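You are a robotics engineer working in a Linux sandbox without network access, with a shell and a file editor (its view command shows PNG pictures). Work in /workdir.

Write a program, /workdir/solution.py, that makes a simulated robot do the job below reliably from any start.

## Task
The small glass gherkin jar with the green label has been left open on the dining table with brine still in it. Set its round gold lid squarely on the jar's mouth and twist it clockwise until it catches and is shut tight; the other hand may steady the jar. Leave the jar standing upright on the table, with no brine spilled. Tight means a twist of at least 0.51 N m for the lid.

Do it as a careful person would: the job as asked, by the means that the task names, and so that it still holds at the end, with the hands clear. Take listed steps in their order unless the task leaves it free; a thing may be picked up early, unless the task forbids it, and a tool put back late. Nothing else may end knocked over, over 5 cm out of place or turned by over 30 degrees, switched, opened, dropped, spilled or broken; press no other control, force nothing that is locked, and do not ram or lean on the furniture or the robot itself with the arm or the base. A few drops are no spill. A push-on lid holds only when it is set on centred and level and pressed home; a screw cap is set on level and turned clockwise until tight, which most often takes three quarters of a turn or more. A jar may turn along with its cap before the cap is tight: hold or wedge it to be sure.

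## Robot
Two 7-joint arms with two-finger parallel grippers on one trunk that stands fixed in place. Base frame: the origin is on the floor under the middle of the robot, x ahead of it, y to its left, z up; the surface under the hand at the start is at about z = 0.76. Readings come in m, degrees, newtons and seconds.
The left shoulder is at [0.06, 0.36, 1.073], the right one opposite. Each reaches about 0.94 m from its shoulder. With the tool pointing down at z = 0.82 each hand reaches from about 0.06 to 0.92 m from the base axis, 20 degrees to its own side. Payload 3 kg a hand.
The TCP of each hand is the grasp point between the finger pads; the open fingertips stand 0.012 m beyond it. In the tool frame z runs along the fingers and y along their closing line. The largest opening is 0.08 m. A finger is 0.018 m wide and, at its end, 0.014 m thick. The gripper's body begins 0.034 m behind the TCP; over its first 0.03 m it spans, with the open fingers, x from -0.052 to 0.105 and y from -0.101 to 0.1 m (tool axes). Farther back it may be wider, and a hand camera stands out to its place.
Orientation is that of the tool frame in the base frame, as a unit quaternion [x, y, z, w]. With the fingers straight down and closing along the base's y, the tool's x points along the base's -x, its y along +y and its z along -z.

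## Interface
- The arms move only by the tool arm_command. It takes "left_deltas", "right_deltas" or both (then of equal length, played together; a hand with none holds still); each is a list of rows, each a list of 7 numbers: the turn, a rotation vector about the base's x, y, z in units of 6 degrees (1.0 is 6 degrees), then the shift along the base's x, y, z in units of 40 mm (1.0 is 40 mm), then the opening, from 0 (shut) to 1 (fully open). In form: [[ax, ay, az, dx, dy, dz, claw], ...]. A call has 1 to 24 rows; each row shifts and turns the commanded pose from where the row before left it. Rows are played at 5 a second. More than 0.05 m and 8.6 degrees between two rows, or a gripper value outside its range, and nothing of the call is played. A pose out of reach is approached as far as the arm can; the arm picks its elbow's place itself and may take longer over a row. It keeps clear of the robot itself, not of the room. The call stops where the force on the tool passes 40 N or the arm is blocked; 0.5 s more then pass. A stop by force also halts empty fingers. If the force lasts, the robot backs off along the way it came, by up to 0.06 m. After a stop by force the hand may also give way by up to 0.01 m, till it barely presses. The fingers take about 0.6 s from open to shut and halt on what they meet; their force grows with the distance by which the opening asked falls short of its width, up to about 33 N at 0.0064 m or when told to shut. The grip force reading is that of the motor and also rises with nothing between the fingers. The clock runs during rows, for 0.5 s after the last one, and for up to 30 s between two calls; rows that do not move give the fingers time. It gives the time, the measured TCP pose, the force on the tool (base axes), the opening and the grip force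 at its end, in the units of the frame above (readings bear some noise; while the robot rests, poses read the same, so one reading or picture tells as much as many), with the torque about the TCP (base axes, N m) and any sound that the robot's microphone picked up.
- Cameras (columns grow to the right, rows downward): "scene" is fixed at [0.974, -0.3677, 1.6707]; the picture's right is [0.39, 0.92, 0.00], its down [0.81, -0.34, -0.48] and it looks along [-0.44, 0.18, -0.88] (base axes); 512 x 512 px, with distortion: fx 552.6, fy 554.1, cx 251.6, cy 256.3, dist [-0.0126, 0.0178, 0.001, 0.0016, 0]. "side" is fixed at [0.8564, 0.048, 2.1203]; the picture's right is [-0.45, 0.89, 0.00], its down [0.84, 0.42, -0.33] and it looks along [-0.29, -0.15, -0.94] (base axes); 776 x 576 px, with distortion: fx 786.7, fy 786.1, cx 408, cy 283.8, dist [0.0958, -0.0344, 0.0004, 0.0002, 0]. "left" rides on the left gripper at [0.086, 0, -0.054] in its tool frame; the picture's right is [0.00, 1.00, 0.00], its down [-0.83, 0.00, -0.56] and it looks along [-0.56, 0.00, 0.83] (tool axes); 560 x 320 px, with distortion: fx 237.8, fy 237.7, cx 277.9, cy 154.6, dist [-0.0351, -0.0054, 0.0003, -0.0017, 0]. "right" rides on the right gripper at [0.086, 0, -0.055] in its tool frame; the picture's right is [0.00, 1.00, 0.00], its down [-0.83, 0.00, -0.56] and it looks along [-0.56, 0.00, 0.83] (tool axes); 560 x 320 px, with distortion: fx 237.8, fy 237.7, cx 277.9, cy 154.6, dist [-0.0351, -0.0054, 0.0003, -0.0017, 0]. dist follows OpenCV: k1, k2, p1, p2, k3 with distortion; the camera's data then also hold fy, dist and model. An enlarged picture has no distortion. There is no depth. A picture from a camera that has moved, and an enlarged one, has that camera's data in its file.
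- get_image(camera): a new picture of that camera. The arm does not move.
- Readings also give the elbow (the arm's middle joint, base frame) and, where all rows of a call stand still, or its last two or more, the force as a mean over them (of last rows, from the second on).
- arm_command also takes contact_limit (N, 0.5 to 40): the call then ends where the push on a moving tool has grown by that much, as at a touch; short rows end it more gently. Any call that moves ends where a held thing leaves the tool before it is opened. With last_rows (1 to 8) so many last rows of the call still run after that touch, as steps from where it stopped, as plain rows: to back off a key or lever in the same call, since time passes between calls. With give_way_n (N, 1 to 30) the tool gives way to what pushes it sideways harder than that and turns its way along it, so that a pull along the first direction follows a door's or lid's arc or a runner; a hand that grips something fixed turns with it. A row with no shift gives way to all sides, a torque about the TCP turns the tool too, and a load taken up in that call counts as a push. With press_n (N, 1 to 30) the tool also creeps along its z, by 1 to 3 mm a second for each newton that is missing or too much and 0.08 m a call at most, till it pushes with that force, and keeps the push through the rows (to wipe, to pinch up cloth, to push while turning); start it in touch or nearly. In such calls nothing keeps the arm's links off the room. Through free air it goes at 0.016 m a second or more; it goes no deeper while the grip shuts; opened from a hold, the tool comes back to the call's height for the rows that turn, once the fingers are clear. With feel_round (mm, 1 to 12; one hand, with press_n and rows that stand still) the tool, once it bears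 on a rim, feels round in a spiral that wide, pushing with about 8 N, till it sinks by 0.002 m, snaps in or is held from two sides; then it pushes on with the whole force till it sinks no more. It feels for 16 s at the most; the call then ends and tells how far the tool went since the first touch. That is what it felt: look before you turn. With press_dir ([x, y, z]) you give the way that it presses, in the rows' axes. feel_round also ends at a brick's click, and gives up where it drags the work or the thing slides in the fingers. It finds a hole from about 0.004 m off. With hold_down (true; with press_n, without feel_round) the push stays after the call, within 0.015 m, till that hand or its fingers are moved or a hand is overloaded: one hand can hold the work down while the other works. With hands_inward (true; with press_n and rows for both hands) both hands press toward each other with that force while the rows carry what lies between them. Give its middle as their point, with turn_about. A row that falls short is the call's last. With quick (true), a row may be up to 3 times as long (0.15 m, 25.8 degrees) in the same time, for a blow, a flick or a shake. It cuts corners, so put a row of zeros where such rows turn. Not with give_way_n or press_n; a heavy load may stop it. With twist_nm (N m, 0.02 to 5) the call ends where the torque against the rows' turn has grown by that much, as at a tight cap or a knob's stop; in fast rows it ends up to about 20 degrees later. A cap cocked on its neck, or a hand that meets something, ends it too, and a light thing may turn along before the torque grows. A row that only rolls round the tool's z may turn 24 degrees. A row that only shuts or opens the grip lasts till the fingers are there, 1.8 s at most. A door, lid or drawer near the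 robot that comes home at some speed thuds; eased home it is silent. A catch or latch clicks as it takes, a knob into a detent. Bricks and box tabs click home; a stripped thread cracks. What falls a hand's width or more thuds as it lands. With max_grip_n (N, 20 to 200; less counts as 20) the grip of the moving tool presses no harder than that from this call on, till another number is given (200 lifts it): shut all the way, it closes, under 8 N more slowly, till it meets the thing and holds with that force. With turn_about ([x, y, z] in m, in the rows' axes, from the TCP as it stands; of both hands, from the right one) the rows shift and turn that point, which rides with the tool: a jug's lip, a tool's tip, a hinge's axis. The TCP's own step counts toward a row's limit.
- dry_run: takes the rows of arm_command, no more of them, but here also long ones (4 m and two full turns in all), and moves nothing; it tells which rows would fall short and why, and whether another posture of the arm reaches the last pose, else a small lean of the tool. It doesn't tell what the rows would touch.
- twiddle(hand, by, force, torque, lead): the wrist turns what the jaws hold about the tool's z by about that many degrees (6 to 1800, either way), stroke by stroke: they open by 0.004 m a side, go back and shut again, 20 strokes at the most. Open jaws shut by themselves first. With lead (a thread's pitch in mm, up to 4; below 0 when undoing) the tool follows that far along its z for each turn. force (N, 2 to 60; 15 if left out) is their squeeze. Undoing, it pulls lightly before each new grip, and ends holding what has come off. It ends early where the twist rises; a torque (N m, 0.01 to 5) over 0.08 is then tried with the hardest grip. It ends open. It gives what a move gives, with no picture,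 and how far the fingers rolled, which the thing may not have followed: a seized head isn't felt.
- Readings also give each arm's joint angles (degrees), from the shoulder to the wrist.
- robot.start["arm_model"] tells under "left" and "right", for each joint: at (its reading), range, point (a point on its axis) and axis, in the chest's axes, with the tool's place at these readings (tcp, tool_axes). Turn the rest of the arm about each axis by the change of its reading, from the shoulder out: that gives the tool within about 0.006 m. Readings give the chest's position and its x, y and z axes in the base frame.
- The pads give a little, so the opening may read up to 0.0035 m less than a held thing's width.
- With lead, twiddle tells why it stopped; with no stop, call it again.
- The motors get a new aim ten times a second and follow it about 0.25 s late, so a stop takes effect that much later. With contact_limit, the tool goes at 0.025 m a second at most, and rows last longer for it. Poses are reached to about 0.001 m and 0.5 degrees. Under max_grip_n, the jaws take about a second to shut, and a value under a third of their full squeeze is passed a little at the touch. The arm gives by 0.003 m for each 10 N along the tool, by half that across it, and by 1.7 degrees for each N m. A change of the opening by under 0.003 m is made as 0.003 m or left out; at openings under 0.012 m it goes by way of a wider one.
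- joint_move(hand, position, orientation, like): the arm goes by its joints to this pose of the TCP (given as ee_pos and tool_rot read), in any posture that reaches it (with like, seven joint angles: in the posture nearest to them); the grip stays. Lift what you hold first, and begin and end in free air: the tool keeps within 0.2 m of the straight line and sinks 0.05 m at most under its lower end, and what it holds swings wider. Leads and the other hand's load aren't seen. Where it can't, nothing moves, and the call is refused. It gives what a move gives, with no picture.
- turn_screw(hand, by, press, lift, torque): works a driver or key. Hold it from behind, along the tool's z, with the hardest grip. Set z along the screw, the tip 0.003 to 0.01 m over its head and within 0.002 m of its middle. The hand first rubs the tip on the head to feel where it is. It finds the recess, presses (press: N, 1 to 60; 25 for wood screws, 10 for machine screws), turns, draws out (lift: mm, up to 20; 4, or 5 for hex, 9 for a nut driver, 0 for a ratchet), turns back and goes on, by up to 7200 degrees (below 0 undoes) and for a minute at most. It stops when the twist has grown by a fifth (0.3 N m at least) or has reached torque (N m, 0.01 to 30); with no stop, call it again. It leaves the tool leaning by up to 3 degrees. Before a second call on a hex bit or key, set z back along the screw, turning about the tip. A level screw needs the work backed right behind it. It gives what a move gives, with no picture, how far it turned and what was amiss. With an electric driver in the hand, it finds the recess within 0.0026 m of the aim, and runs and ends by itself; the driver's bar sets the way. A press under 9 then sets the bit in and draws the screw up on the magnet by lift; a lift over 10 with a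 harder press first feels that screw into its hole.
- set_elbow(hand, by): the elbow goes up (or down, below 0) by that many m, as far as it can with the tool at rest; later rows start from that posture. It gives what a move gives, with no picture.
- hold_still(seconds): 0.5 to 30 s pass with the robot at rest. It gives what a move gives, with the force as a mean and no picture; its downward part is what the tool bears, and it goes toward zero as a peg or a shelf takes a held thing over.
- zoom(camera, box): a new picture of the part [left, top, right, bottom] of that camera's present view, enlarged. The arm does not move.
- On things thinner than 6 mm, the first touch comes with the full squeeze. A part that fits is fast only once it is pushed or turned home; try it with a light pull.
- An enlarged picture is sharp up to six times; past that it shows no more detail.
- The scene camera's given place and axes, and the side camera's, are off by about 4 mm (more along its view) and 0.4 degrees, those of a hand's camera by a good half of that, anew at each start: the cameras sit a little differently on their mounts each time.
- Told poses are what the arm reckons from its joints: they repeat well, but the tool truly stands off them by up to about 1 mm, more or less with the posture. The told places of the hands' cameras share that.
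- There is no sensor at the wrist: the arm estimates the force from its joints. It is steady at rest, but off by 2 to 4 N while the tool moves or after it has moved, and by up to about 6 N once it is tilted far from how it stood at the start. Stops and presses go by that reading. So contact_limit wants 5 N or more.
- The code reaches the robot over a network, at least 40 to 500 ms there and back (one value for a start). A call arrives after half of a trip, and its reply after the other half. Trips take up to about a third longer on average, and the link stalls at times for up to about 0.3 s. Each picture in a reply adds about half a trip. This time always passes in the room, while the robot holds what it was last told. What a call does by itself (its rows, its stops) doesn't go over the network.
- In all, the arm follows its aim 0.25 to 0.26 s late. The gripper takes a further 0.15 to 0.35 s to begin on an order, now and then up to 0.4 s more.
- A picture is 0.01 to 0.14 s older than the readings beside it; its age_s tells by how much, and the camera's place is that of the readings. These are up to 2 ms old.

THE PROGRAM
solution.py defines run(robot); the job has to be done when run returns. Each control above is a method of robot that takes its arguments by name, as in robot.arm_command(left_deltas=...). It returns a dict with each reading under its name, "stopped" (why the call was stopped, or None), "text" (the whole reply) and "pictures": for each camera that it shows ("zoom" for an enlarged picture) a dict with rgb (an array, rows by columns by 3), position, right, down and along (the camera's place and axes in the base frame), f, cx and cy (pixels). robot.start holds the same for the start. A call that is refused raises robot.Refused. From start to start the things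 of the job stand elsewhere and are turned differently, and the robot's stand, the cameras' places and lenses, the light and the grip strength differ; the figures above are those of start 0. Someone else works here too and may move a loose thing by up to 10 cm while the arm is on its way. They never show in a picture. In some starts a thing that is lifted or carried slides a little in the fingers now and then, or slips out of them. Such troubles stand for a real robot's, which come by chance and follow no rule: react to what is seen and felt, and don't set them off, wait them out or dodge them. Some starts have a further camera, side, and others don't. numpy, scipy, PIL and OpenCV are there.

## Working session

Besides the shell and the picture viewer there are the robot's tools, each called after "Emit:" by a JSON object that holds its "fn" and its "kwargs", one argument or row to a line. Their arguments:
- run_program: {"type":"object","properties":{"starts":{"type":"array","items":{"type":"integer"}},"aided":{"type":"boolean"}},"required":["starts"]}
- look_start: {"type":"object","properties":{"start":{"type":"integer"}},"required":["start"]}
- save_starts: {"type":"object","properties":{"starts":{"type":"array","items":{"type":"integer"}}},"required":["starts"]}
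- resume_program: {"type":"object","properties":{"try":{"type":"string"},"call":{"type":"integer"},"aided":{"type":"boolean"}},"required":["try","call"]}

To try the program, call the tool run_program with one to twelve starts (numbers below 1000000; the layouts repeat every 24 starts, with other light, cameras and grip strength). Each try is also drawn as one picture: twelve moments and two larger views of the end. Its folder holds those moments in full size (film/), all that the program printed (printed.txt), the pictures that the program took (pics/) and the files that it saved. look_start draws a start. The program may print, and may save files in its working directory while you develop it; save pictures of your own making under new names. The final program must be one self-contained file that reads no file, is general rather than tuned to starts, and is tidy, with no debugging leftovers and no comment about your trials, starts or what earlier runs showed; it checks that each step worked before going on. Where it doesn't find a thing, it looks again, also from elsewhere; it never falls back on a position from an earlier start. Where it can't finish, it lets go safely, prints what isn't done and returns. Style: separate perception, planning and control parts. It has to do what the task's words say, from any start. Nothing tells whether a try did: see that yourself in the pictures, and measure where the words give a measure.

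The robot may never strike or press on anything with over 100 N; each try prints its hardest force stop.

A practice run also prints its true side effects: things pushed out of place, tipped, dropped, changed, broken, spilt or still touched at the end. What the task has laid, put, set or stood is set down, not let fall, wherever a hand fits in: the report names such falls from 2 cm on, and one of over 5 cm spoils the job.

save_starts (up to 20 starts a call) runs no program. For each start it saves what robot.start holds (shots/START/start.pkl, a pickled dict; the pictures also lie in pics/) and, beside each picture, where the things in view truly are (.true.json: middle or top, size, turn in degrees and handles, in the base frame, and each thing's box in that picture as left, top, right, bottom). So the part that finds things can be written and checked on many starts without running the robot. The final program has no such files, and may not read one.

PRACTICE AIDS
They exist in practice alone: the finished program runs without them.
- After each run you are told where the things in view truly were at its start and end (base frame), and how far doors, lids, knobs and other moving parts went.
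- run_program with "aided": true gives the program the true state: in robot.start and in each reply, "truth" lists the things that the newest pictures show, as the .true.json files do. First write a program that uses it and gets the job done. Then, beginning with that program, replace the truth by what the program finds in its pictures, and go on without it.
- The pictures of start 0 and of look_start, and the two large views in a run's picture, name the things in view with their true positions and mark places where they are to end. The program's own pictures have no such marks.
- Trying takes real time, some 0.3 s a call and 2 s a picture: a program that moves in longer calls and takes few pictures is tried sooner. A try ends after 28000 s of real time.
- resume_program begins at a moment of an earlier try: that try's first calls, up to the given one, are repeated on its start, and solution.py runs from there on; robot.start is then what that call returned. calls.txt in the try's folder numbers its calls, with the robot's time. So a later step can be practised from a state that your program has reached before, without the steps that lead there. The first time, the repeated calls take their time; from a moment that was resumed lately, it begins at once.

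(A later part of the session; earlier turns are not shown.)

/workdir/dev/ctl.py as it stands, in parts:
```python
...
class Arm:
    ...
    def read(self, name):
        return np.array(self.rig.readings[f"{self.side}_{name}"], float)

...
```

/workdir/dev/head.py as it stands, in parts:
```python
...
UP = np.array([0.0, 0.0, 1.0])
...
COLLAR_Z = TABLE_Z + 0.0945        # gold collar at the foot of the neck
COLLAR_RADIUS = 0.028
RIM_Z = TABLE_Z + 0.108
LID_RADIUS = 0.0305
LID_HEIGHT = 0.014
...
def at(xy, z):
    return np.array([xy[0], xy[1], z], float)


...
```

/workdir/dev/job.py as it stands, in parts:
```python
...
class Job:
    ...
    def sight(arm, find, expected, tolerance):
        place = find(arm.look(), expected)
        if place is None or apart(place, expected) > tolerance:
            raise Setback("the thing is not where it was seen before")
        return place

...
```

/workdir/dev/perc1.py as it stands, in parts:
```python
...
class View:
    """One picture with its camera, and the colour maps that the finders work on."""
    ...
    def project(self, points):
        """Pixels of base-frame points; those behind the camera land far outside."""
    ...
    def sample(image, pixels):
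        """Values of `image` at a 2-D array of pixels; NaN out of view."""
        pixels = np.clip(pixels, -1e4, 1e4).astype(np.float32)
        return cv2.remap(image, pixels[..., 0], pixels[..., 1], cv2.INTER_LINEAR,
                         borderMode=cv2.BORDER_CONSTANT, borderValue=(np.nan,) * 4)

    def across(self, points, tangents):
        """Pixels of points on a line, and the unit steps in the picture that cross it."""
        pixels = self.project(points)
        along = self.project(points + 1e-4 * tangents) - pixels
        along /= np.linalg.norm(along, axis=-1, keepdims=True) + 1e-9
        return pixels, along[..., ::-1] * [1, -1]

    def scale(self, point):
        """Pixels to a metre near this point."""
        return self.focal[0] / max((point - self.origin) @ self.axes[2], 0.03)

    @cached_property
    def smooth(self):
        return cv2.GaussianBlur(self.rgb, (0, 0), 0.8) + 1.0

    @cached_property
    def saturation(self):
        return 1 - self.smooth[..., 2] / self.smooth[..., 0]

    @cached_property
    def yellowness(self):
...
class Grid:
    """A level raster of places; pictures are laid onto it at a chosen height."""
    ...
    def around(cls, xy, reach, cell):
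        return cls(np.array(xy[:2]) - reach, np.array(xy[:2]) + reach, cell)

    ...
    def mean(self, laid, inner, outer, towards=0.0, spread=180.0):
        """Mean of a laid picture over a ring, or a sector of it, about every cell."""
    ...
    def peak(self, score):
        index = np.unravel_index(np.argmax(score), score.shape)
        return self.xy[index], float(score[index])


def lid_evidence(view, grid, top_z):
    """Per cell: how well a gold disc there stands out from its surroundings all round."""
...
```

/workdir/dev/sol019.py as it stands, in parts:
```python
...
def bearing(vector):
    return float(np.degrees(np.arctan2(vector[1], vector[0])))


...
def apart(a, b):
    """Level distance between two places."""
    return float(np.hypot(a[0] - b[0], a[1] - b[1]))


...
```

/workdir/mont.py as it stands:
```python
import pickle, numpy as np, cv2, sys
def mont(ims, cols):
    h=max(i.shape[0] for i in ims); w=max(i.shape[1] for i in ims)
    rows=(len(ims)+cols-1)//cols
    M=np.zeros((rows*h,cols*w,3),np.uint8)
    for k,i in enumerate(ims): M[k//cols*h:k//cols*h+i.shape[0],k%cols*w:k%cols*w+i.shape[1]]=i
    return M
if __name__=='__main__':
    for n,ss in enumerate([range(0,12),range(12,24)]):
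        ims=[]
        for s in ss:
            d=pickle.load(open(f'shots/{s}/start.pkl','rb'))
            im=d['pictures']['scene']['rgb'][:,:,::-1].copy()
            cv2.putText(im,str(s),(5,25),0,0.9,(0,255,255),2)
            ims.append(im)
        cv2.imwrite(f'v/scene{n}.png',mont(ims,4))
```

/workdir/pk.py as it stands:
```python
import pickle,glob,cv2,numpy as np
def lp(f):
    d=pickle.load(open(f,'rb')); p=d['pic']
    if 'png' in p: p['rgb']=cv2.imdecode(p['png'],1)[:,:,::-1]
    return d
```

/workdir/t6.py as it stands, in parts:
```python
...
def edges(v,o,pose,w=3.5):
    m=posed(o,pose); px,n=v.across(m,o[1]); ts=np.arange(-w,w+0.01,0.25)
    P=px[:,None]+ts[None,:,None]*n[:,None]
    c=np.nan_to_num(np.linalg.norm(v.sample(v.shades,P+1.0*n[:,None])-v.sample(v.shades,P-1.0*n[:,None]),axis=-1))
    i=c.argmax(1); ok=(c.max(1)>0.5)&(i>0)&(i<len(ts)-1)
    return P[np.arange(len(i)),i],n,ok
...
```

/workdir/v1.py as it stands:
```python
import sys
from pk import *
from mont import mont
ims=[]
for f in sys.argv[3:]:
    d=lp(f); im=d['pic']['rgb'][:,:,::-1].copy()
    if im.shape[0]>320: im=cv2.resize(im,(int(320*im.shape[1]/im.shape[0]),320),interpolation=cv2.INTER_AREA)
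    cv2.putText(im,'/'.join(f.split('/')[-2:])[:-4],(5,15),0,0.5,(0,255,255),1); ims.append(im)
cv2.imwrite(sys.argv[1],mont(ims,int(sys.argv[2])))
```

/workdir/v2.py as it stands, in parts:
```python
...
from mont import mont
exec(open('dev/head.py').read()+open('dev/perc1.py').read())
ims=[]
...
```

View /workdir/v/a.png

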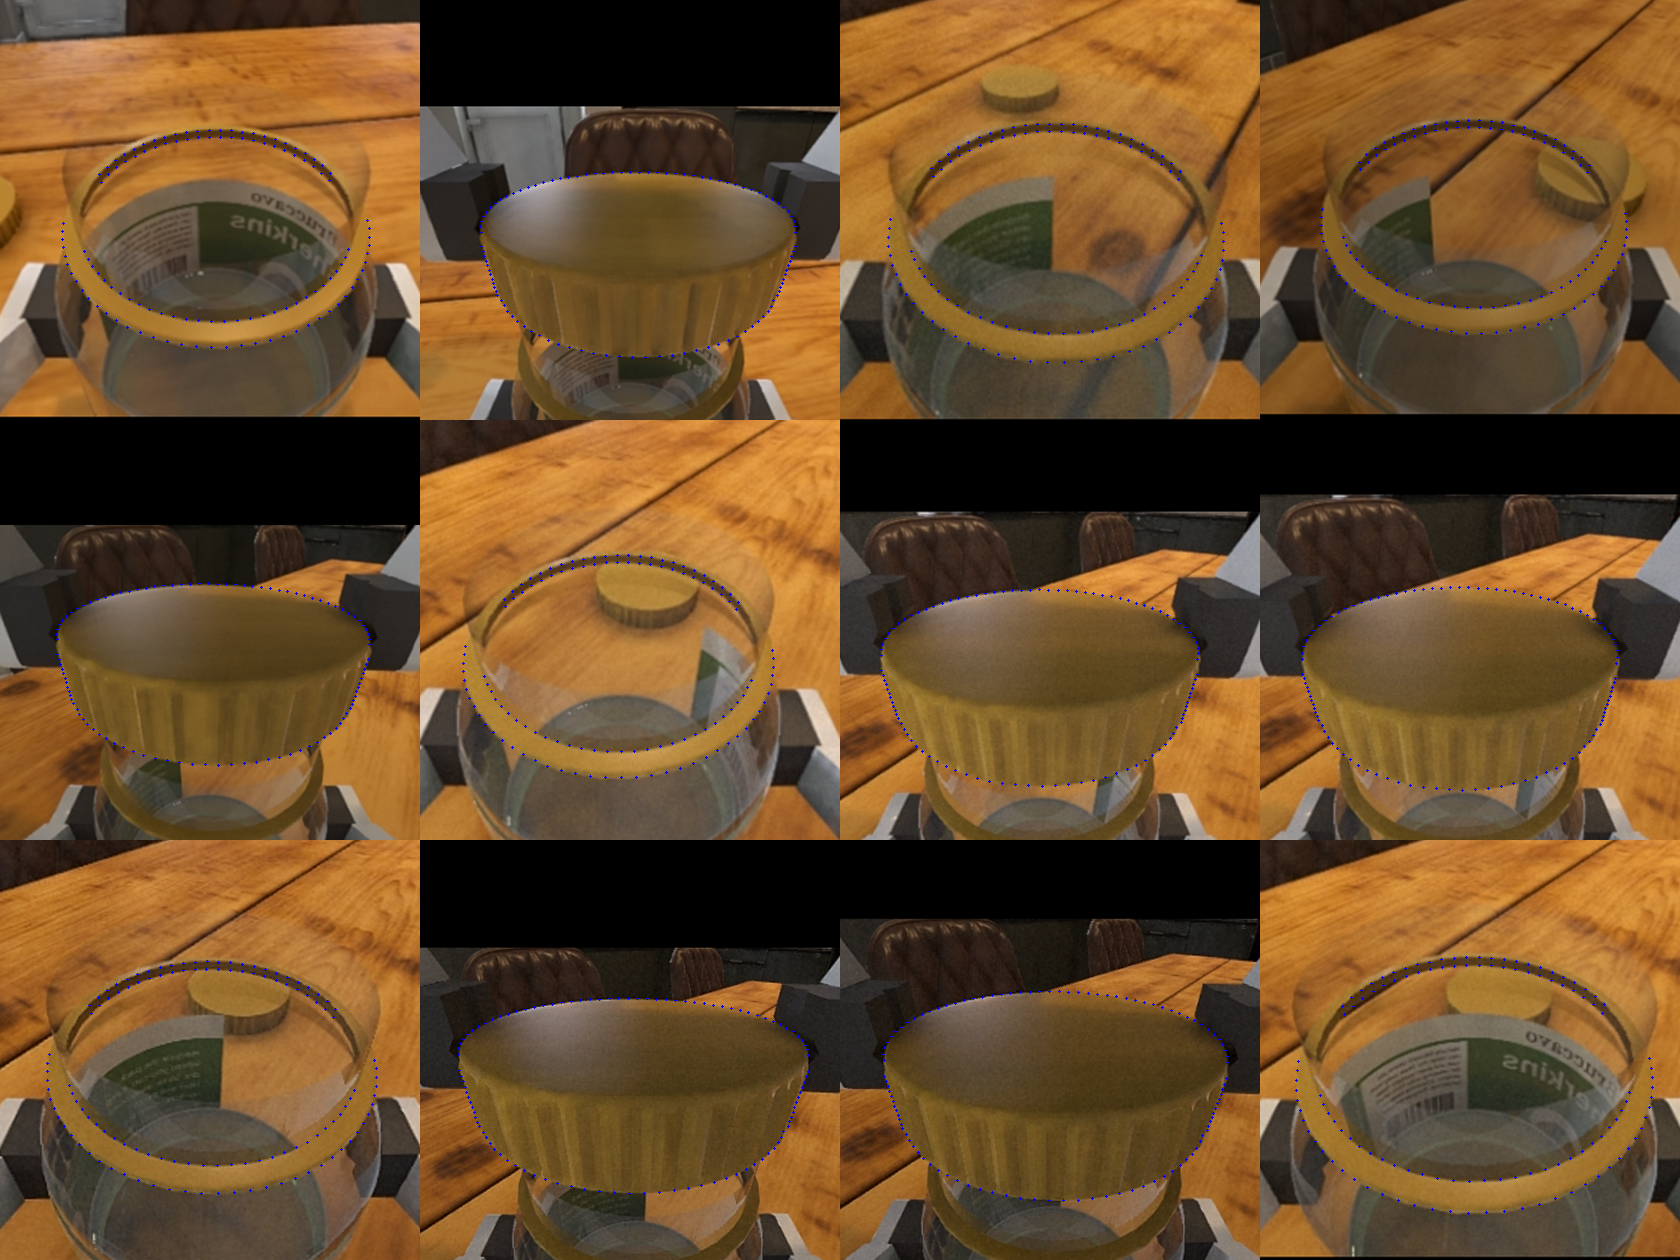

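```bash
cd /workdir && cat > dev/perc3.py <<'EOF'


def arc(radius, z, middle, spread, count):
    """Points and tangents of a level arc about the z axis; angles in radians."""
    angles = middle + spread * ((np.arange(count) + 0.5) * 2 / count - 1)
    cos, sin = np.cos(angles), np.sin(angles)
    return np.array([np.column_stack([radius * cos, radius * sin, np.full(count, z)]),
                     np.column_stack([-sin, cos, np.zeros(count)])])


def facing(view, place, radius):
    """Middle and half the width of the side of an upright cylinder that the camera sees."""
    return np.radians(bearing(view.origin - place)), np.arccos(radius / max(apart(view.origin, place), radius))


def lid_outline(view, top):
    """Edges of the lid about the middle of its top: far rim, lower rim and the two flanks."""
    near, spread = facing(view, top, LID_RADIUS)
    parts = [arc(0.0299, 0.0, near + np.pi, np.pi - spread, 48)]
    if spread > 0.5:
        parts.append(arc(0.0302, -0.0127, near, spread, 32))
    if view.origin[2] - top[2] < apart(view.origin, top):
        flanks = np.concatenate([arc(LID_RADIUS, -depth, near, 2 * spread, 2)
                                 for depth in np.linspace(0.002, 0.012, 12)], axis=1)
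        flanks[1] = UP
        parts.append(flanks)
    return np.concatenate(parts, axis=1)


def collar_outline(view, middle):
    """Edges of the collar about its middle: those of the near band, then of the far inner face."""
    near, spread = facing(view, middle, COLLAR_RADIUS)
    return np.concatenate([arc(0.0302, -0.0003, near, spread + 0.35, 40),
                           arc(0.0270, 0.0009, near, spread, 30),
                           arc(0.0273, -0.0016, near + np.pi, 1.3, 24),
                           arc(0.0273, 0.0005, near + np.pi, 1.3, 24)], axis=1)


def lattice(axes, count=1):
    """All sums of up to `count` steps either way along each axis, the shortest first."""
    steps = np.indices([2 * count + 1] * len(axes)).reshape(len(axes), -1).T - count
    return steps[np.argsort(np.abs(steps).sum(axis=1), kind="stable")] @ np.asarray(axes)


def climb(score, start, moves):
    """Take the best of the moves for as long as that raises the score."""
    for _ in range(10):
        best = np.argmax(score(start + moves))
        if best == 0:
            break
        start = start + moves[best]
    return start


def fit_outline(view, outline, guess, reach, axes, tipping=False):
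    """Shift an outline along `axes`, and tip it, till it lies on the picture's edges.

    Returns its middle, its slopes along x and y, and the share of it that is on an edge.
    """
    points, tangents = outline

    def contrast(poses, image, gap):
        moved = points + poses[:, None, :3]
        moved[..., 2] += poses[:, 3:] @ points[:, :2].T
        moved[..., :2] -= poses[:, None, 3:] * points[:, 2:]
        pixels, normals = view.across(moved, tangents)
        steps = view.sample(image, pixels + gap * normals) - view.sample(image, pixels - gap * normals)
        return np.nan_to_num(np.linalg.norm(steps, axis=-1))

    shifts = np.pad(axes, ((0, 0), (0, 2)))
    freedom = np.vstack([shifts, np.eye(5)[3:] / LID_RADIUS]) if tipping else shifts
    pose, moves = np.r_[guess, 0.0, 0.0], lattice(shifts, 4)
    for step in reach / 4 / 2.0 ** np.arange(5):
        gap = max(0.8 * step * view.scale(guess), 1.2)
        image = cv2.GaussianBlur(view.shades, (0, 0), 0.5 * gap)
        pose = climb(lambda poses: np.log1p(contrast(poses, image, gap)).mean(axis=1), pose, step * moves)
        moves = lattice(freedom)
    return pose[:3], pose[3:], float(np.mean(contrast(pose[None], image, 1.5 * gap) > 0.5))


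def collar_evidence(view, places):
    """Per place: how much of a thin gold or dark ring shows there."""
    middle = places.mean(axis=0)
    points, tangents = arc(COLLAR_RADIUS, 0.0, np.radians(bearing(view.origin - middle)), np.pi, 48)
    pixels, normals = view.across(places[:, None] + points, tangents)
    sides = normals * view.scale(middle) * 0.004

    def ridge(image):
        flanks = np.maximum(view.sample(image, pixels + sides), view.sample(image, pixels - sides))
        return np.tanh(np.maximum(np.nan_to_num(view.sample(image, pixels) - flanks), 0))

    gold, dark = ridge(view.gold / 0.6), ridge(-view.brightness / 0.2)
    far = np.abs(np.arange(48) - 23.5) > 13
    return np.where(far, np.maximum(gold, dark), gold).mean(axis=1)


def find_collar(view, guess):
    """The place of the open jar near `guess`, by the collar on its neck; None if it is not there."""
    evidence = partial(collar_evidence, view)
    places = at(guess, COLLAR_Z) + lattice(0.0015 * np.eye(3)[:2], 28)
    place = places[np.argmax(evidence(places))]
    for step in (0.001, 0.0005, 0.00025):
        place = climb(evidence, place, step * lattice(view.sight_axes(place), 2))
    global LAST; LAST = evidence(place[None])[0]
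    return view.on_level(place, COLLAR_Z)


def find_lid(view, guess, top_z):
    """The place of the lid near `guess`, with its top at that height; None if it is not there."""
    grid = Grid.around(guess, 0.09, 0.0015)
    near = np.linalg.norm(grid.xy - guess[:2], axis=-1) < 0.042
    place, evidence = grid.peak(lid_evidence(view, grid, top_z) * near)
    top = at(place, top_z)
    top, _, share = fit_outline(view, lid_outline(view, top), top, 0.006, view.sight_axes(top))
    global LAST; LAST = (evidence, share)
    return view.on_level(top, top_z)
EOF
python3 - <<'EOF'
s=open('/workdir/dev/perc1.py').read()
s=s.replace('''    @cached_property
    def smooth(self):''','''    def sight_axes(self, point):
        """Steps across and along the line of sight to a point that show about equally."""
        ray = (point - self.origin) / np.linalg.norm(point - self.origin)
        side = np.cross(ray, self.axes[1])
        side /= np.linalg.norm(side)
        return np.array([side, np.cross(ray, side), 2.0 * ray])

    def on_level(self, point, z):
        """The likeliest place of a point that was seen off its true height `z`.

        Such an error lies mostly along the camera's axis and along the line of sight.
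        """
        ray = self.sight_axes(point)[2]
        doubt = UP + 6.0 * self.axes[2] * self.axes[2, 2] + ray * ray[2]
        return (point - doubt / doubt[2] * (point[2] - z))[:2]

    @cached_property
    def smooth(self):''')
open('/workdir/dev/perc1.py','w').write(s)
EOF
cat > t7.py <<'EOF'
import sys,time
from pk import *
exec(''.join(open('dev/%s.py'%n).read() for n in ('head','perc1','perc2','perc3')))
np.set_printoptions(precision=1,suppress=True,linewidth=200)
from collections import defaultdict
R=defaultdict(list); t0=time.time(); rng=np.random.default_rng(0)
two=defaultdict(list)
RUNS=sorted(sum([glob.glob('runs/%s_*'%a) for a in (sys.argv[1:] or ['019','022'])],[]))
for r in RUNS:
    k=defaultdict(int); prev=None
    for f in sorted(glob.glob(r+'/p*.pkl')):
        w=f.split('_',3)[3][:-4]
        if 'survey' in w or w.endswith(('seat_lid','set_lid_on','screw_tight')): continue
        d=lp(f); v=View(d['pic']); T=d['truth']; on=T['lid']['centre'][2]>0.85
        k[w]+=1
        if w=='jar_held.close_in': w+=str((k[w]-1)%3)
        g=rng.uniform(-.018,.018,2)
        if on or 'take_lid' in w:
            P=np.array(T['lid']['centre']); p=find_lid(v,P[:2]+g,P[2]+0.007); w='LID '+w
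        else:
            P=np.array(T['jar']['centre']); p=find_collar(v,P[:2]+g); w='COL '+w
        if p is None: print('none',f); prev=None; continue
        R[w].append((apart(p,P)*1000,np.atleast_1d(globals().get('LAST',0)),f))
        if w.endswith('locate'):
            h=bearing(Rotation.from_quat(d['read'][d['cam']+'_tool_rot']).apply([1,0,0]))
            if prev is None: prev=(p,h)
            else:
                t=np.exp(1j*np.radians(h-prev[1])); q=(complex(*prev[0])*t-complex(*p))/(t-1)
                two[w].append((abs(q-complex(*P[:2]))*1000,apart(prev[0],p)*1000)); prev=None
for w,L in R.items():
    a=np.array([l[0] for l in L]); s=np.array([l[1] for l in L])
    print(w,len(L),'err',np.percentile(a,[50,90,100]),'score',*np.percentile(s,[0,10,50],axis=0).T*100,L[np.argmax(a)][2][5:22],L[np.argmin(s[:,0])][2][5:22],L[np.argmin(s[:,-1])][2][5:22])
for w,L in two.items(): print(w,*np.percentile(L,[50,90,100],axis=0).T)
print(time.time()-t0)
EOF
python3 t7.py
```

```text
COL carry_jar 28 err [3.6 7.2 8. ] score [79.5 81.3 84.5] 019_start9/p012_l 019_start11/p005_ 019_start11/p005_
COL carry_jar.close_in 56 err [ 3.9  7.7 10.7] score [78.9 86.  90.2] 019_start9/p014_l 022_start20/p007_ 022_start20/p007_
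COL jar_held.locate 48 err [2.4 3.7 4.8] score [70.8 74.4 80.7] 019_start2/p013_r 019_start8/p013_r 019_start8/p013_r
COL jar_held 24 err [2.  3.9 4.2] score [38.4 50.3 57.7] 022_start47/p014_ 019_start8/p014_r 019_start8/p014_r
COL jar_held.close_in0 24 err [2.8 5.5 7.2] score [78.  82.1 88.7] 019_start6/p008_r 022_start22/p013_ 022_start22/p013_
COL jar_held.close_in1 24 err [3.  6.1 7.3] score [69.6 78.8 84.3] 019_start6/p009_r 022_start22/p014_ 022_start22/p014_
COL jar_held.close_in2 24 err [3.3 5.6 7.1] score [76.5 79.8 87.1] 019_start6/p010_r 022_start18/p015_ 022_start18/p015_
LID set_lid_on.take_lid.locate 48 err [2.2 3.5 4.6] score [ 88.1  96.7 100. ] [ 96.2 100.  100. ] 022_start14/p020_ 022_start47/p019_ 022_start24/p023_
LID set_lid_on.take_lid.close_in 24 err [2.3 4.1 4.3] score [73.9 92.2 95.9] [83.8 89.5 96.9] 022_start25/p021_ 022_start47/p021_ 019_start13/p028_
LID screw_tight.locate 48 err [3.4 5.  5.9] score [ 89.9  95.8 100. ] [ 92.5  97.1 100. ] 022_start25/p024_ 022_start18/p027_ 019_start12/p025_
LID return_jar.carry_jar 26 err [ 5.   9.1 35.7] score [89.  92.9 96.3] [ 66.3  99.5 100. ] 019_start9/p044_l 019_start2/p046_r 019_start9/p044_l
LID return_jar.carry_jar.close_in 52 err [2.9 7.1 7.7] score [80.2 84.1 90.1] [ 97.9 100.  100. ] 019_start9/p053_l 022_start18/p040_ 019_start1/p038_r
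COL jar_held.locate [0.8 1.7 2.2] [3.6 4.7 6. ]
LID set_lid_on.take_lid.locate [1.2 1.7 2.3] [2.5 4.1 5.1]
LID screw_tight.locate [1.  1.5 1.6] [4.2 6.  6.4]
28.118026733398438
```

```bash
cd /workdir && cat > t8.py <<'EOF'
import sys,time
from pk import *
exec(''.join(open('dev/%s.py'%n).read() for n in ('head','perc1','perc2','perc3')))
np.set_printoptions(precision=1,suppress=True,linewidth=200,floatmode='fixed')
from collections import defaultdict
ol=View.on_level
def spy(self,p,z):
    global RAW; RAW=p; return ol(self,p,z)
View.on_level=spy
A=defaultdict(list)
for r in sorted(glob.glob('runs/019_*')+glob.glob('runs/022_*')):
    rows=[]
    for f in sorted(glob.glob(r+'/p*.pkl')):
        w=f.split('_',3)[3][:-4]
        if 'survey' in w or w.endswith(('seat_lid','set_lid_on','screw_tight')): continue
        d=lp(f); v=View(d['pic']); T=d['truth']; on=T['lid']['centre'][2]>0.85
        if on or 'take_lid' in w:
            P=np.array(T['lid']['centre'])+[0,0,.007]; p=find_lid(v,P[:2],P[2]); w='LID '+w
        else:
            P=at(T['jar']['centre'],COLLAR_Z); p=find_collar(v,P[:2]); w='COL '+w
        rows.append((d['cam'],w,v.axes@(RAW-P)*1000,(p-P[:2])*1000,v.axes@(P-v.origin)*1000))
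    for c in('left','right'):
        E=np.array([x[2] for x in rows if x[0]==c]); m=np.median(E,0); print(r,c,m,E.std(0)); A['cam'].append(m)
        for x in rows:
            if x[0]==c: A[x[1]].append(np.r_[x[2]-m,x[4]])
    if r[-2:] in('t9','t6'):
        for x in rows: print('    ',*x)
for k,a in A.items(): print(k,np.median(a,0),np.std(a,0))
EOF
python3 t8.py
```

```text
runs/019_start1 left [-0.0 -0.5 -4.1] [0.2 1.0 3.2]
runs/019_start1 right [ 0.9  2.8 -0.7] [0.7 1.3 1.8]
runs/019_start10 left [ 0.4 -2.5 -3.4] [0.3 0.9 2.0]
runs/019_start10 right [ 1.3 -1.9 -6.4] [0.5 1.6 2.0]
runs/019_start11 left [-1.9 -0.3 -0.6] [0.5 0.9 3.5]
runs/019_start11 right [ 1.1 -2.1  0.8] [0.4 1.6 2.3]
runs/019_start12 left [ 0.6 -1.1 -2.0] [0.6 1.0 1.9]
runs/019_start12 right [-1.5  1.9 -0.9] [0.5 1.5 2.0]
runs/019_start13 left [ 0.9 -1.6 -2.2] [0.5 1.0 2.7]
runs/019_start13 right [ 0.9 -3.3 -4.9] [0.4 1.7 1.6]
runs/019_start2 left [-2.5 -1.3  1.2] [0.4 1.1 2.5]
runs/019_start2 right [-0.2 -3.0 -9.8] [0.6 1.8 2.2]
runs/019_start3 left [-0.9 -2.3 -3.3] [1.0 0.6 1.5]
runs/019_start3 right [ 0.3 -2.7 -5.8] [0.5 1.2 1.8]
runs/019_start5 left [-1.5 -0.7 -5.5] [0.4 1.1 2.0]
runs/019_start5 right [ 1.5 -0.9 -5.6] [0.3 1.3 2.3]
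runs/019_start6 left [-2.5  0.3 -4.4] [0.3 0.8 3.3]
runs/019_start6 right [0.5 3.9 1.1] [0.5 1.4 1.3]
     right COL jar_held.locate [ 0.4  3.0 -0.6] [ 3.1 -1.3] [ -0.3 -23.3 188.2]
     right COL jar_held.locate [-0.1  1.0  3.1] [0.8 1.2] [ -0.5 -24.3 186.8]
     right COL jar_held [ 0.8  2.7 -0.1] [ 0.2 -3.6] [ -0.2  74.7 231.6]
     right COL jar_held.close_in [1.1 4.7 2.3] [-0.2 -7.1] [  0.2 -42.0 152.6]
     right COL jar_held.close_in [-0.2  4.8  1.4] [-1.5 -7.0] [  0.1 -21.2 124.1]
     right COL jar_held.close_in [0.6 4.9 0.7] [-0.7 -7.1] [ -0.1  -7.0 103.3]
     left LID set_lid_on.take_lid.locate [-2.5  1.4 -4.4] [-0.6 -2.6] [  1.1 -47.5 222.3]
     left LID set_lid_on.take_lid.locate [-2.7  1.2  1.5] [-3.1  0.1] [  0.5 -47.3 222.5]
     left LID set_lid_on.take_lid.close_in [-1.9 -0.0 -3.9] [-1.6  1.1] [  0.5  21.4 117.9]
     left LID screw_tight.locate [-2.5  0.3 -7.6] [-1.5  2.1] [  0.6  -7.5 162.2]
     left LID screw_tight.locate [-2.5 -0.6 -7.2] [-2.9 -0.2] [  0.4  -6.0 161.5]
runs/019_start7 left [-1.5 -2.6  0.6] [0.4 0.7 2.4]
runs/019_start7 right [ 0.0 -0.6 -3.9] [0.3 0.9 1.1]
runs/019_start8 left [-0.2 -2.7  2.0] [0.6 1.3 2.6]
runs/019_start8 right [ 1.1 -0.9 -3.4] [0.4 2.0 1.8]
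runs/019_start9 left [-2.2 -4.2 -3.8] [0.5 4.7 2.2]
runs/019_start9 right [-0.0 -0.6 -3.2] [0.5 1.5 1.2]
     left COL carry_jar [-1.9 -3.8 -6.2] [-7.7  0.6] [ -1.2 -30.5 191.9]
     left COL carry_jar.close_in [-1.7 -4.9 -3.8] [-8.5  1.1] [  0.4  -6.3 152.8]
     left COL carry_jar.close_in [-1.7 -5.6 -4.4] [-9.9  1.5] [  1.8  11.2 127.5]
     left COL carry_jar [-2.6 -4.1 -4.6] [-7.8  0.1] [  0.0 -30.8 190.9]
     left COL carry_jar.close_in [-2.3 -5.3 -3.8] [-9.3  1.1] [ -0.1  -5.7 152.8]
     left COL carry_jar.close_in [-2.6 -5.6 -5.4] [-10.3   1.1] [  0.9  11.3 128.5]
     right COL jar_held.locate [-0.5 -1.4 -4.2] [-2.1  0.7] [ -0.4 -23.6 187.0]
     right COL jar_held.locate [-0.7 -3.2 -0.9] [-1.2 -3.5] [  0.1 -24.3 186.9]
     right COL jar_held [-0.3 -2.1 -4.1] [-0.0  1.4] [  0.3  74.4 232.1]
     right COL jar_held.close_in [ 0.5  0.3 -2.0] [ 0.4 -0.8] [ -0.5 -41.1 152.4]
     right COL jar_held.close_in [ 0.5  0.5 -3.0] [ 0.3 -1.3] [ -0.5 -21.5 123.9]
     right COL jar_held.close_in [ 0.2  0.8 -3.4] [-0.1 -1.8] [  0.6  -8.2 102.9]
     left LID set_lid_on.take_lid.locate [-2.2 -2.8 -3.7] [-3.9 -2.0] [  0.3 -47.3 222.1]
     left LID set_lid_on.take_lid.locate [-3.7 -1.1 -0.4] [-3.6  1.5] [  0.7 -47.8 222.4]
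     left LID set_lid_on.take_lid.close_in [-2.8 -2.5 -1.5] [-2.6  3.2] [  1.0  22.8 117.9]
     left LID screw_tight.locate [-2.1 -2.5 -3.3] [1.0 3.7] [ -0.3  -6.7 160.4]
     left LID screw_tight.locate [-2.9 -3.9 -4.8] [-5.1  2.6] [  1.5  -6.0 161.1]
     left LID return_jar.carry_jar [ -2.1 -23.3  -9.8] [-34.5   9.6] [  0.9 -17.8 181.8]
     left LID return_jar.carry_jar.close_in [-2.0 -4.0 -3.2] [-7.3  0.4] [  0.7   7.9 145.3]
     left LID return_jar.carry_jar.close_in [-1.9 -4.2 -2.9] [-7.6  0.6] [ -0.5  24.6 119.5]
     left LID return_jar.carry_jar [-2.4 -4.4 -8.0] [-9.1  0.5] [  0.3 -17.5 182.5]
     left LID return_jar.carry_jar.close_in [-2.3 -4.2 -3.1] [-7.6  0.2] [ -0.2   7.8 145.5]
     left LID return_jar.carry_jar.close_in [-2.1 -4.3 -2.9] [-7.7  0.4] [  0.6  23.9 120.5]
runs/022_start14 left [-3.6 -2.0 -2.6] [0.5 0.6 1.1]
runs/022_start14 right [-1.9 -0.2  0.7] [0.5 1.3 1.7]
runs/022_start15 left [ 1.3 -1.4 -4.7] [0.6 1.2 2.6]
runs/022_start15 right [-0.4  2.7 -0.4] [0.6 1.2 1.2]
runs/022_start16 left [-0.1 -2.1 -5.0] [0.4 0.9 2.5]
runs/022_start16 right [-1.6 -0.8  1.5] [0.4 1.5 1.9]
runs/022_start17 left [1.1 0.4 0.4] [0.5 0.9 2.0]
runs/022_start17 right [ 0.3 -1.2  2.2] [1.1 1.0 2.0]
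runs/022_start18 left [-0.4 -2.1 -1.8] [0.8 1.0 3.4]
runs/022_start18 right [-1.2 -0.7  4.2] [0.6 1.2 1.8]
runs/022_start19 left [-1.4  1.4 -4.7] [0.3 0.8 1.3]
runs/022_start19 right [-0.7  0.6  1.4] [0.2 1.4 2.3]
runs/022_start20 left [ 0.8 -1.8 -6.6] [0.7 0.8 1.9]
runs/022_start20 right [ 0.3 -0.8 -6.7] [1.1 0.9 2.9]
runs/022_start21 left [-2.8 -2.2 -4.2] [0.9 0.8 1.0]
runs/022_start21 right [-2.9 -2.5 -0.1] [0.7 1.4 1.0]
runs/022_start22 left [ 0.2 -2.2 -7.1] [0.3 0.9 1.0]
runs/022_start22 right [ 0.5 -1.0 -1.5] [0.3 1.2 2.5]
runs/022_start24 left [ 0.9 -2.1  2.7] [0.2 0.7 1.8]
runs/022_start24 right [ 0.5 -0.1 -8.6] [0.5 1.0 1.4]
runs/022_start25 left [ 0.5 -3.5 -0.9] [0.4 1.0 2.7]
runs/022_start25 right [-0.7  1.9 -0.7] [0.4 1.2 1.9]
runs/022_start47 left [ 1.4 -0.2 -4.6] [0.3 0.7 2.7]
runs/022_start47 right [ 2.7  1.7 -2.9] [1.0 1.0 1.4]
cam [ 0.0 -1.0 -2.7] [1.4 1.7 3.1]
LID set_lid_on.take_lid.locate [ -0.2   1.1   0.3   0.0 -47.3 222.2] [0.7 0.6 2.4 0.9 0.8 0.6]
LID set_lid_on.take_lid.close_in [  0.2   0.0   1.0   0.0  22.7 118.9] [0.3 0.4 0.6 0.7 0.7 0.6]
LID screw_tight.locate [  0.0  -0.7  -1.8   0.1  -6.4 161.6] [0.4 0.7 1.0 0.6 0.8 0.6]
COL carry_jar [  0.0   0.0  -1.4  -0.2 -30.8 190.4] [0.5 0.4 1.4 0.7 4.3 1.8]
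COL carry_jar.close_in [  0.2  -0.7  -0.2   0.1   8.6 142.6] [ 0.5  0.5  1.0  0.5  9.7 12.4]
COL jar_held.locate [ -0.1   0.0   0.4   0.1 -23.5 187.0] [0.7 1.1 1.8 0.7 0.7 0.6]
COL jar_held [ -0.3   0.1  -0.0  -0.0  74.7 231.6] [0.8 1.8 2.7 0.4 0.4 0.3]
COL jar_held.close_in [ -0.0   2.2   0.9   0.0 -21.8 123.9] [ 0.7  1.2  1.2  0.5 13.8 20.3]
LID return_jar.carry_jar [ -0.0  -0.5  -4.1  -0.0 -17.8 182.1] [0.3 3.7 1.2 0.8 1.6 0.6]
LID return_jar.carry_jar.close_in [  0.0  -0.0   0.4   0.2  13.3 131.7] [ 0.3  0.5  0.8  0.5  8.5 12.4]
```

```bash
cd /workdir && python3 v1.py v/a.png 3 runs/019_start9/p04[456]*.pkl runs/019_start2/p046* runs/022_start47/p014* runs/019_start8/p014* runs/022_start25/p021* runs/022_start14/p020* runs/019_start13/p028*
```

```text
(no output)
```

View /workdir/v/a.png

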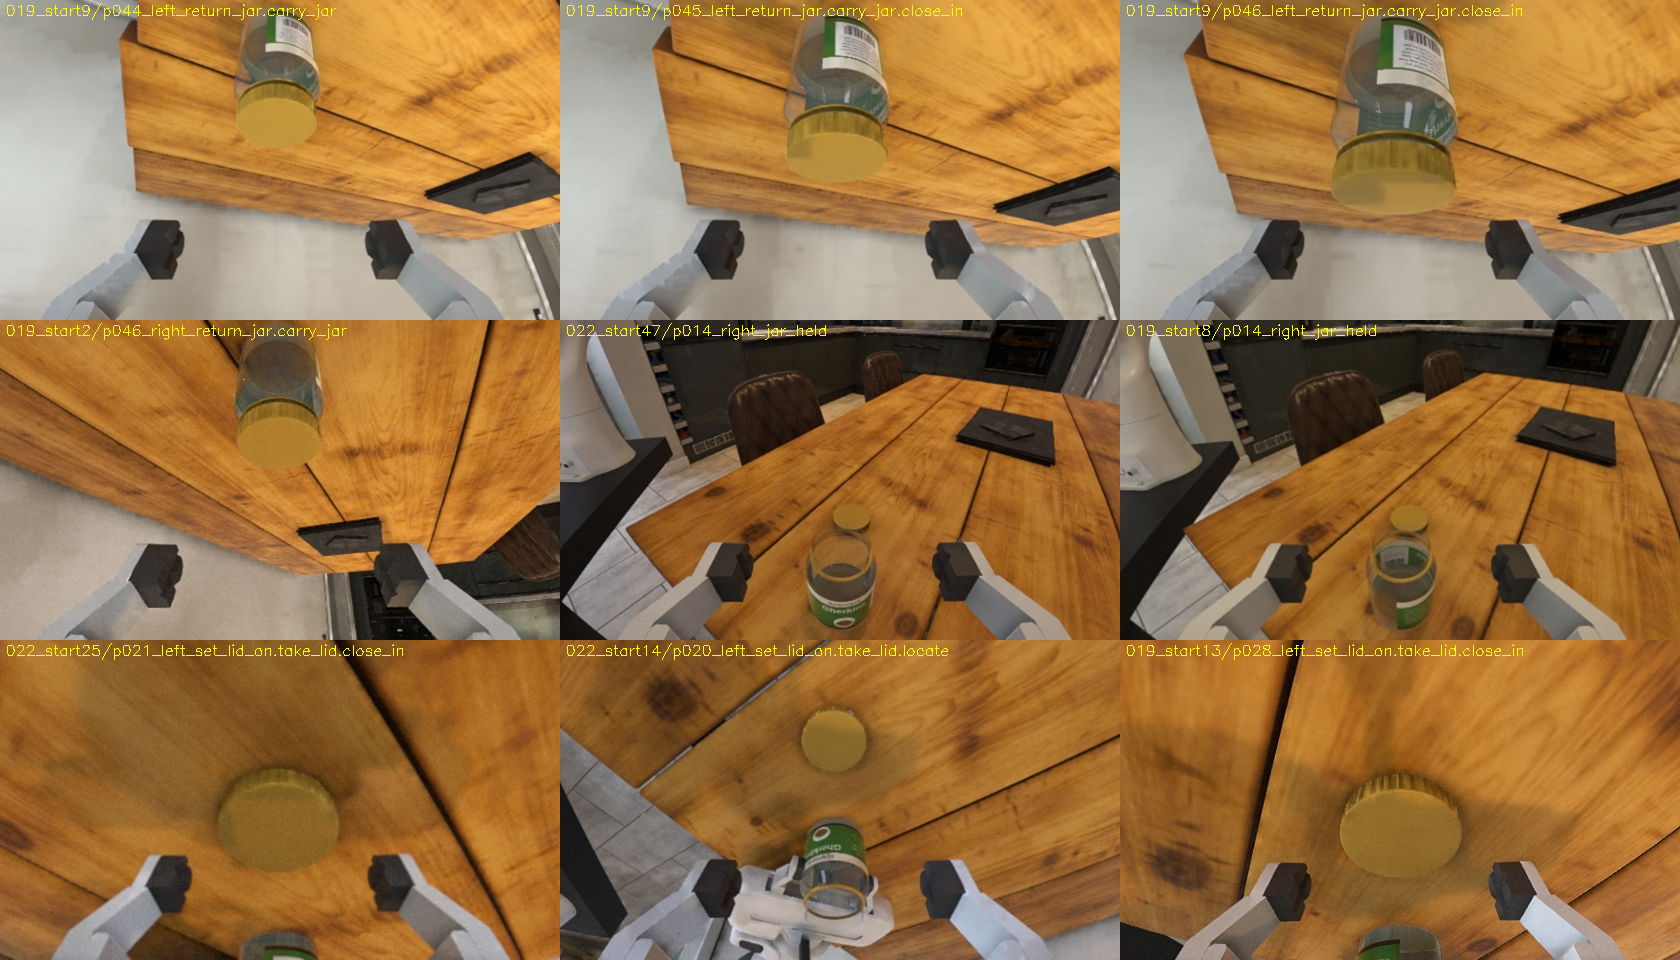

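```bash
cd /workdir && python3 - <<'EOF'
s=open('dev/perc3.py').read()
s=s[:s.index('def find_collar')]+'''def lid_edge_evidence(view, places):
    """Per place: how much golder it is just inside the lid's outline than just outside."""
    top = places.mean(axis=0)
    points, tangents = lid_outline(view, top)
    pixels, normals = view.across(places[:, None] + points, tangents)
    inward = view.project(places - UP * LID_HEIGHT / 2)[:, None] - pixels
    normals *= np.sign(np.sum(normals * inward, axis=-1, keepdims=True)) * view.scale(top) * 0.003
    step = view.sample(view.gold, pixels + normals) - view.sample(view.gold, pixels - normals)
    return np.tanh(np.nan_to_num(step) / 0.6).mean(axis=1)


def search(view, evidence, guess):
    """The point of the strongest evidence within 4 cm of `guess`, and that evidence."""
    score = partial(evidence, view)
    places = guess + lattice(0.0015 * np.eye(3)[:2], 28)
    place = places[np.argmax(score(places))]
    for step in (0.001, 0.0005, 0.00025):
        place = climb(score, place, step * lattice(view.sight_axes(place), 2))
    return place, score(place[None])[0]


def find_collar(view, guess):
    """The place of the open jar near `guess`, by the collar on its neck; None if it is not there."""
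    middle, evidence = search(view, collar_evidence, at(guess, COLLAR_Z))
    global LAST; LAST = evidence
    return view.on_level(middle, COLLAR_Z)


def find_lid(view, guess, top_z):
    """The place of the lid near `guess`, with its top at that height; None if it is not there."""
    top, evidence = search(view, lid_edge_evidence, at(guess, top_z))
    top, _, share = fit_outline(view, lid_outline(view, top), top, 0.004, view.sight_axes(top))
    global LAST; LAST = (evidence, share)
    return view.on_level(top, top_z)
'''
open('dev/perc3.py','w').write(s)
s=open('dev/head.py').read().replace('COLLAR_RADIUS = 0.028\n','COLLAR_RADIUS = 0.0284\n'); open('dev/head.py','w').write(s)
s=open('t8.py').read()
s=s.replace("        rows.append(","        ALL.append((w,RAW-P,v.axes[2],(P-v.origin)/np.linalg.norm(P-v.origin)))\n        rows.append(").replace("A=defaultdict(list)","A=defaultdict(list); ALL=[]").replace("; print(r,c,m,E.std(0))","").replace("in('t9','t6')","in()")
s+='''
for a,b in((6,4),(2.3,0.7),(2,0),(4,0),(1,1),(0,0),(4,1),(9,9)):
    o=defaultdict(list)
    for w,e,ax,r in ALL:
        db=UP+a*ax*ax[2]+b*r*r[2]; o[w].append(np.linalg.norm((e-db/db[2]*e[2])[:2])*1000)
    print(a,b,*[np.percentile(x,[50,100]) for x in o.values()])
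print(list(o))
'''
open('t8.py','w').write(s)
EOF
python3 t7.py; python3 t8.py
```

```text
COL carry_jar 28 err [3.3 7.1 7.9] score [79.2 81.2 84. ] 019_start9/p012_l 019_start11/p005_ 019_start11/p005_
COL carry_jar.close_in 56 err [ 3.5  7.2 10.3] score [78.9 86.  90.2] 019_start9/p014_l 022_start20/p007_ 022_start20/p007_
COL jar_held.locate 48 err [2.5 3.8 4.9] score [70.4 74.  80.7] 019_start2/p013_r 019_start8/p013_r 019_start8/p013_r
COL jar_held 24 err [2.  4.  4.5] score [37.7 49.8 57.2] 022_start47/p014_ 019_start8/p014_r 019_start8/p014_r
COL jar_held.close_in0 24 err [2.1 4.4 6.2] score [77.8 82.1 88.6] 019_start6/p008_r 022_start22/p013_ 022_start22/p013_
COL jar_held.close_in1 24 err [2.7 5.4 6.7] score [69.7 78.7 84.5] 019_start6/p009_r 022_start22/p014_ 022_start22/p014_
COL jar_held.close_in2 24 err [2.9 5.3 6.7] score [76.4 79.7 87. ] 019_start6/p010_r 022_start18/p015_ 022_start18/p015_
LID set_lid_on.take_lid.locate 48 err [2.2 3.6 4.6] score [89.  90.1 92.8] [ 96.2 100.  100. ] 022_start14/p020_ 019_start1/p019_l 022_start24/p023_
LID set_lid_on.take_lid.close_in 24 err [2.3 4.  4.3] score [78.6 83.  87.2] [85.  88.2 96.2] 022_start25/p021_ 022_start47/p021_ 022_start17/p028_
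LID screw_tight.locate 48 err [3.5 5.  6. ] score [80.9 84.9 91.9] [ 90.   97.1 100. ] 022_start25/p024_ 022_start18/p026_ 019_start12/p025_
LID return_jar.carry_jar 26 err [4.3 9.  9.1] score [90.3 91.6 93.4] [ 99. 100. 100.] 019_start2/p046_r 019_start11/p036_ 019_start12/p037_
LID return_jar.carry_jar.close_in 52 err [2.8 7.  7.8] score [88.7 90.6 93.2] [ 95.8 100.  100. ] 019_start9/p053_l 019_start1/p038_r 019_start1/p038_r
COL jar_held.locate [0.8 1.6 2.2] [3.5 4.9 6.1]
LID set_lid_on.take_lid.locate [1.3 1.8 2.3] [2.7 4.  5. ]
LID screw_tight.locate [1.  1.4 1.6] [4.2 6.1 6.5]
37.588470458984375
cam [ 0.1 -1.1 -1.5] [1.4 1.7 3.4]
LID set_lid_on.take_lid.locate [ -0.2   1.1   0.0   0.0 -47.3 222.2] [0.8 0.6 2.5 0.9 0.8 0.6]
LID set_lid_on.take_lid.close_in [  0.2   0.0   1.1   0.0  22.7 118.9] [0.3 0.4 0.5 0.7 0.7 0.6]
LID screw_tight.locate [  0.0  -0.7  -1.7   0.1  -6.4 161.6] [0.4 0.7 1.0 0.6 0.8 0.6]
COL carry_jar [ -0.0  -0.3  -0.3  -0.2 -30.8 190.4] [0.5 0.4 1.5 0.7 4.3 1.8]
COL carry_jar.close_in [  0.2  -0.7   0.0   0.1   8.6 142.6] [ 0.4  0.5  1.0  0.5  9.7 12.4]
COL jar_held.locate [ -0.1  -0.2   1.0   0.1 -23.5 187.0] [0.7 1.2 1.9 0.7 0.7 0.6]
COL jar_held [ -0.3   1.3   1.1  -0.0  74.7 231.6] [0.8 1.6 2.4 0.4 0.4 0.3]
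COL jar_held.close_in [ -0.1   1.9   0.8   0.0 -21.8 123.9] [ 0.7  1.2  1.5  0.5 13.8 20.3]
LID return_jar.carry_jar [ -0.1   0.1  -3.1  -0.0 -17.8 182.1] [0.3 0.6 2.0 0.8 1.6 0.6]
LID return_jar.carry_jar.close_in [  0.0  -0.1  -1.0   0.2  13.3 131.7] [ 0.3  0.3  0.8  0.5  8.5 12.4]
6 4 [3.2 7.8] [ 3.3 10.0] [2.4 5.0] [2.1 4.5] [2.5 7.1] [2.2 4.6] [2.3 4.3] [3.4 5.9] [3.9 9.2] [2.9 7.7]
2.3 0.7 [3.1 7.6] [3.0 8.6] [2.5 5.2] [2.4 4.4] [2.2 5.4] [2.2 4.7] [2.2 4.2] [3.8 6.2] [ 4.1 10.6] [3.1 8.3]
2 0 [3.0 7.7] [2.9 8.3] [2.4 5.3] [2.4 4.5] [2.3 5.8] [2.2 4.7] [2.1 4.3] [3.9 6.3] [ 4.3 11.2] [3.4 8.6]
4 0 [3.2 7.5] [3.1 8.9] [2.5 5.1] [2.1 4.4] [2.5 5.3] [2.1 4.6] [2.2 4.2] [3.6 6.1] [ 3.9 10.1] [3.1 8.1]
1 1 [3.0 7.7] [2.9 8.3] [2.5 5.4] [2.5 4.6] [2.4 5.8] [2.3 4.7] [2.1 4.3] [3.9 6.3] [ 4.3 11.2] [3.4 8.6]
0 0 [2.8 8.2] [3.1 8.8] [2.9 7.3] [2.8 6.3] [2.6 7.6] [2.7 5.0] [2.7 5.2] [5.0 7.6] [ 5.4 13.4] [4.3 9.6]
4 1 [3.2 7.5] [3.2 9.2] [2.5 5.1] [2.1 4.4] [2.6 5.8] [2.2 4.6] [2.3 4.2] [3.6 6.1] [3.8 9.8] [3.3 7.9]
9 9 [3.3 8.0] [ 3.4 10.6] [2.5 4.9] [2.0 4.5] [2.6 8.0] [2.1 4.6] [2.3 4.5] [3.4 5.9] [3.9 9.2] [2.7 8.2]
['COL carry_jar', 'COL carry_jar.close_in', 'COL jar_held.locate', 'COL jar_held', 'COL jar_held.close_in', 'LID set_lid_on.take_lid.locate', 'LID set_lid_on.take_lid.close_in', 'LID screw_tight.locate', 'LID return_jar.carry_jar', 'LID return_jar.carry_jar.close_in']
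```

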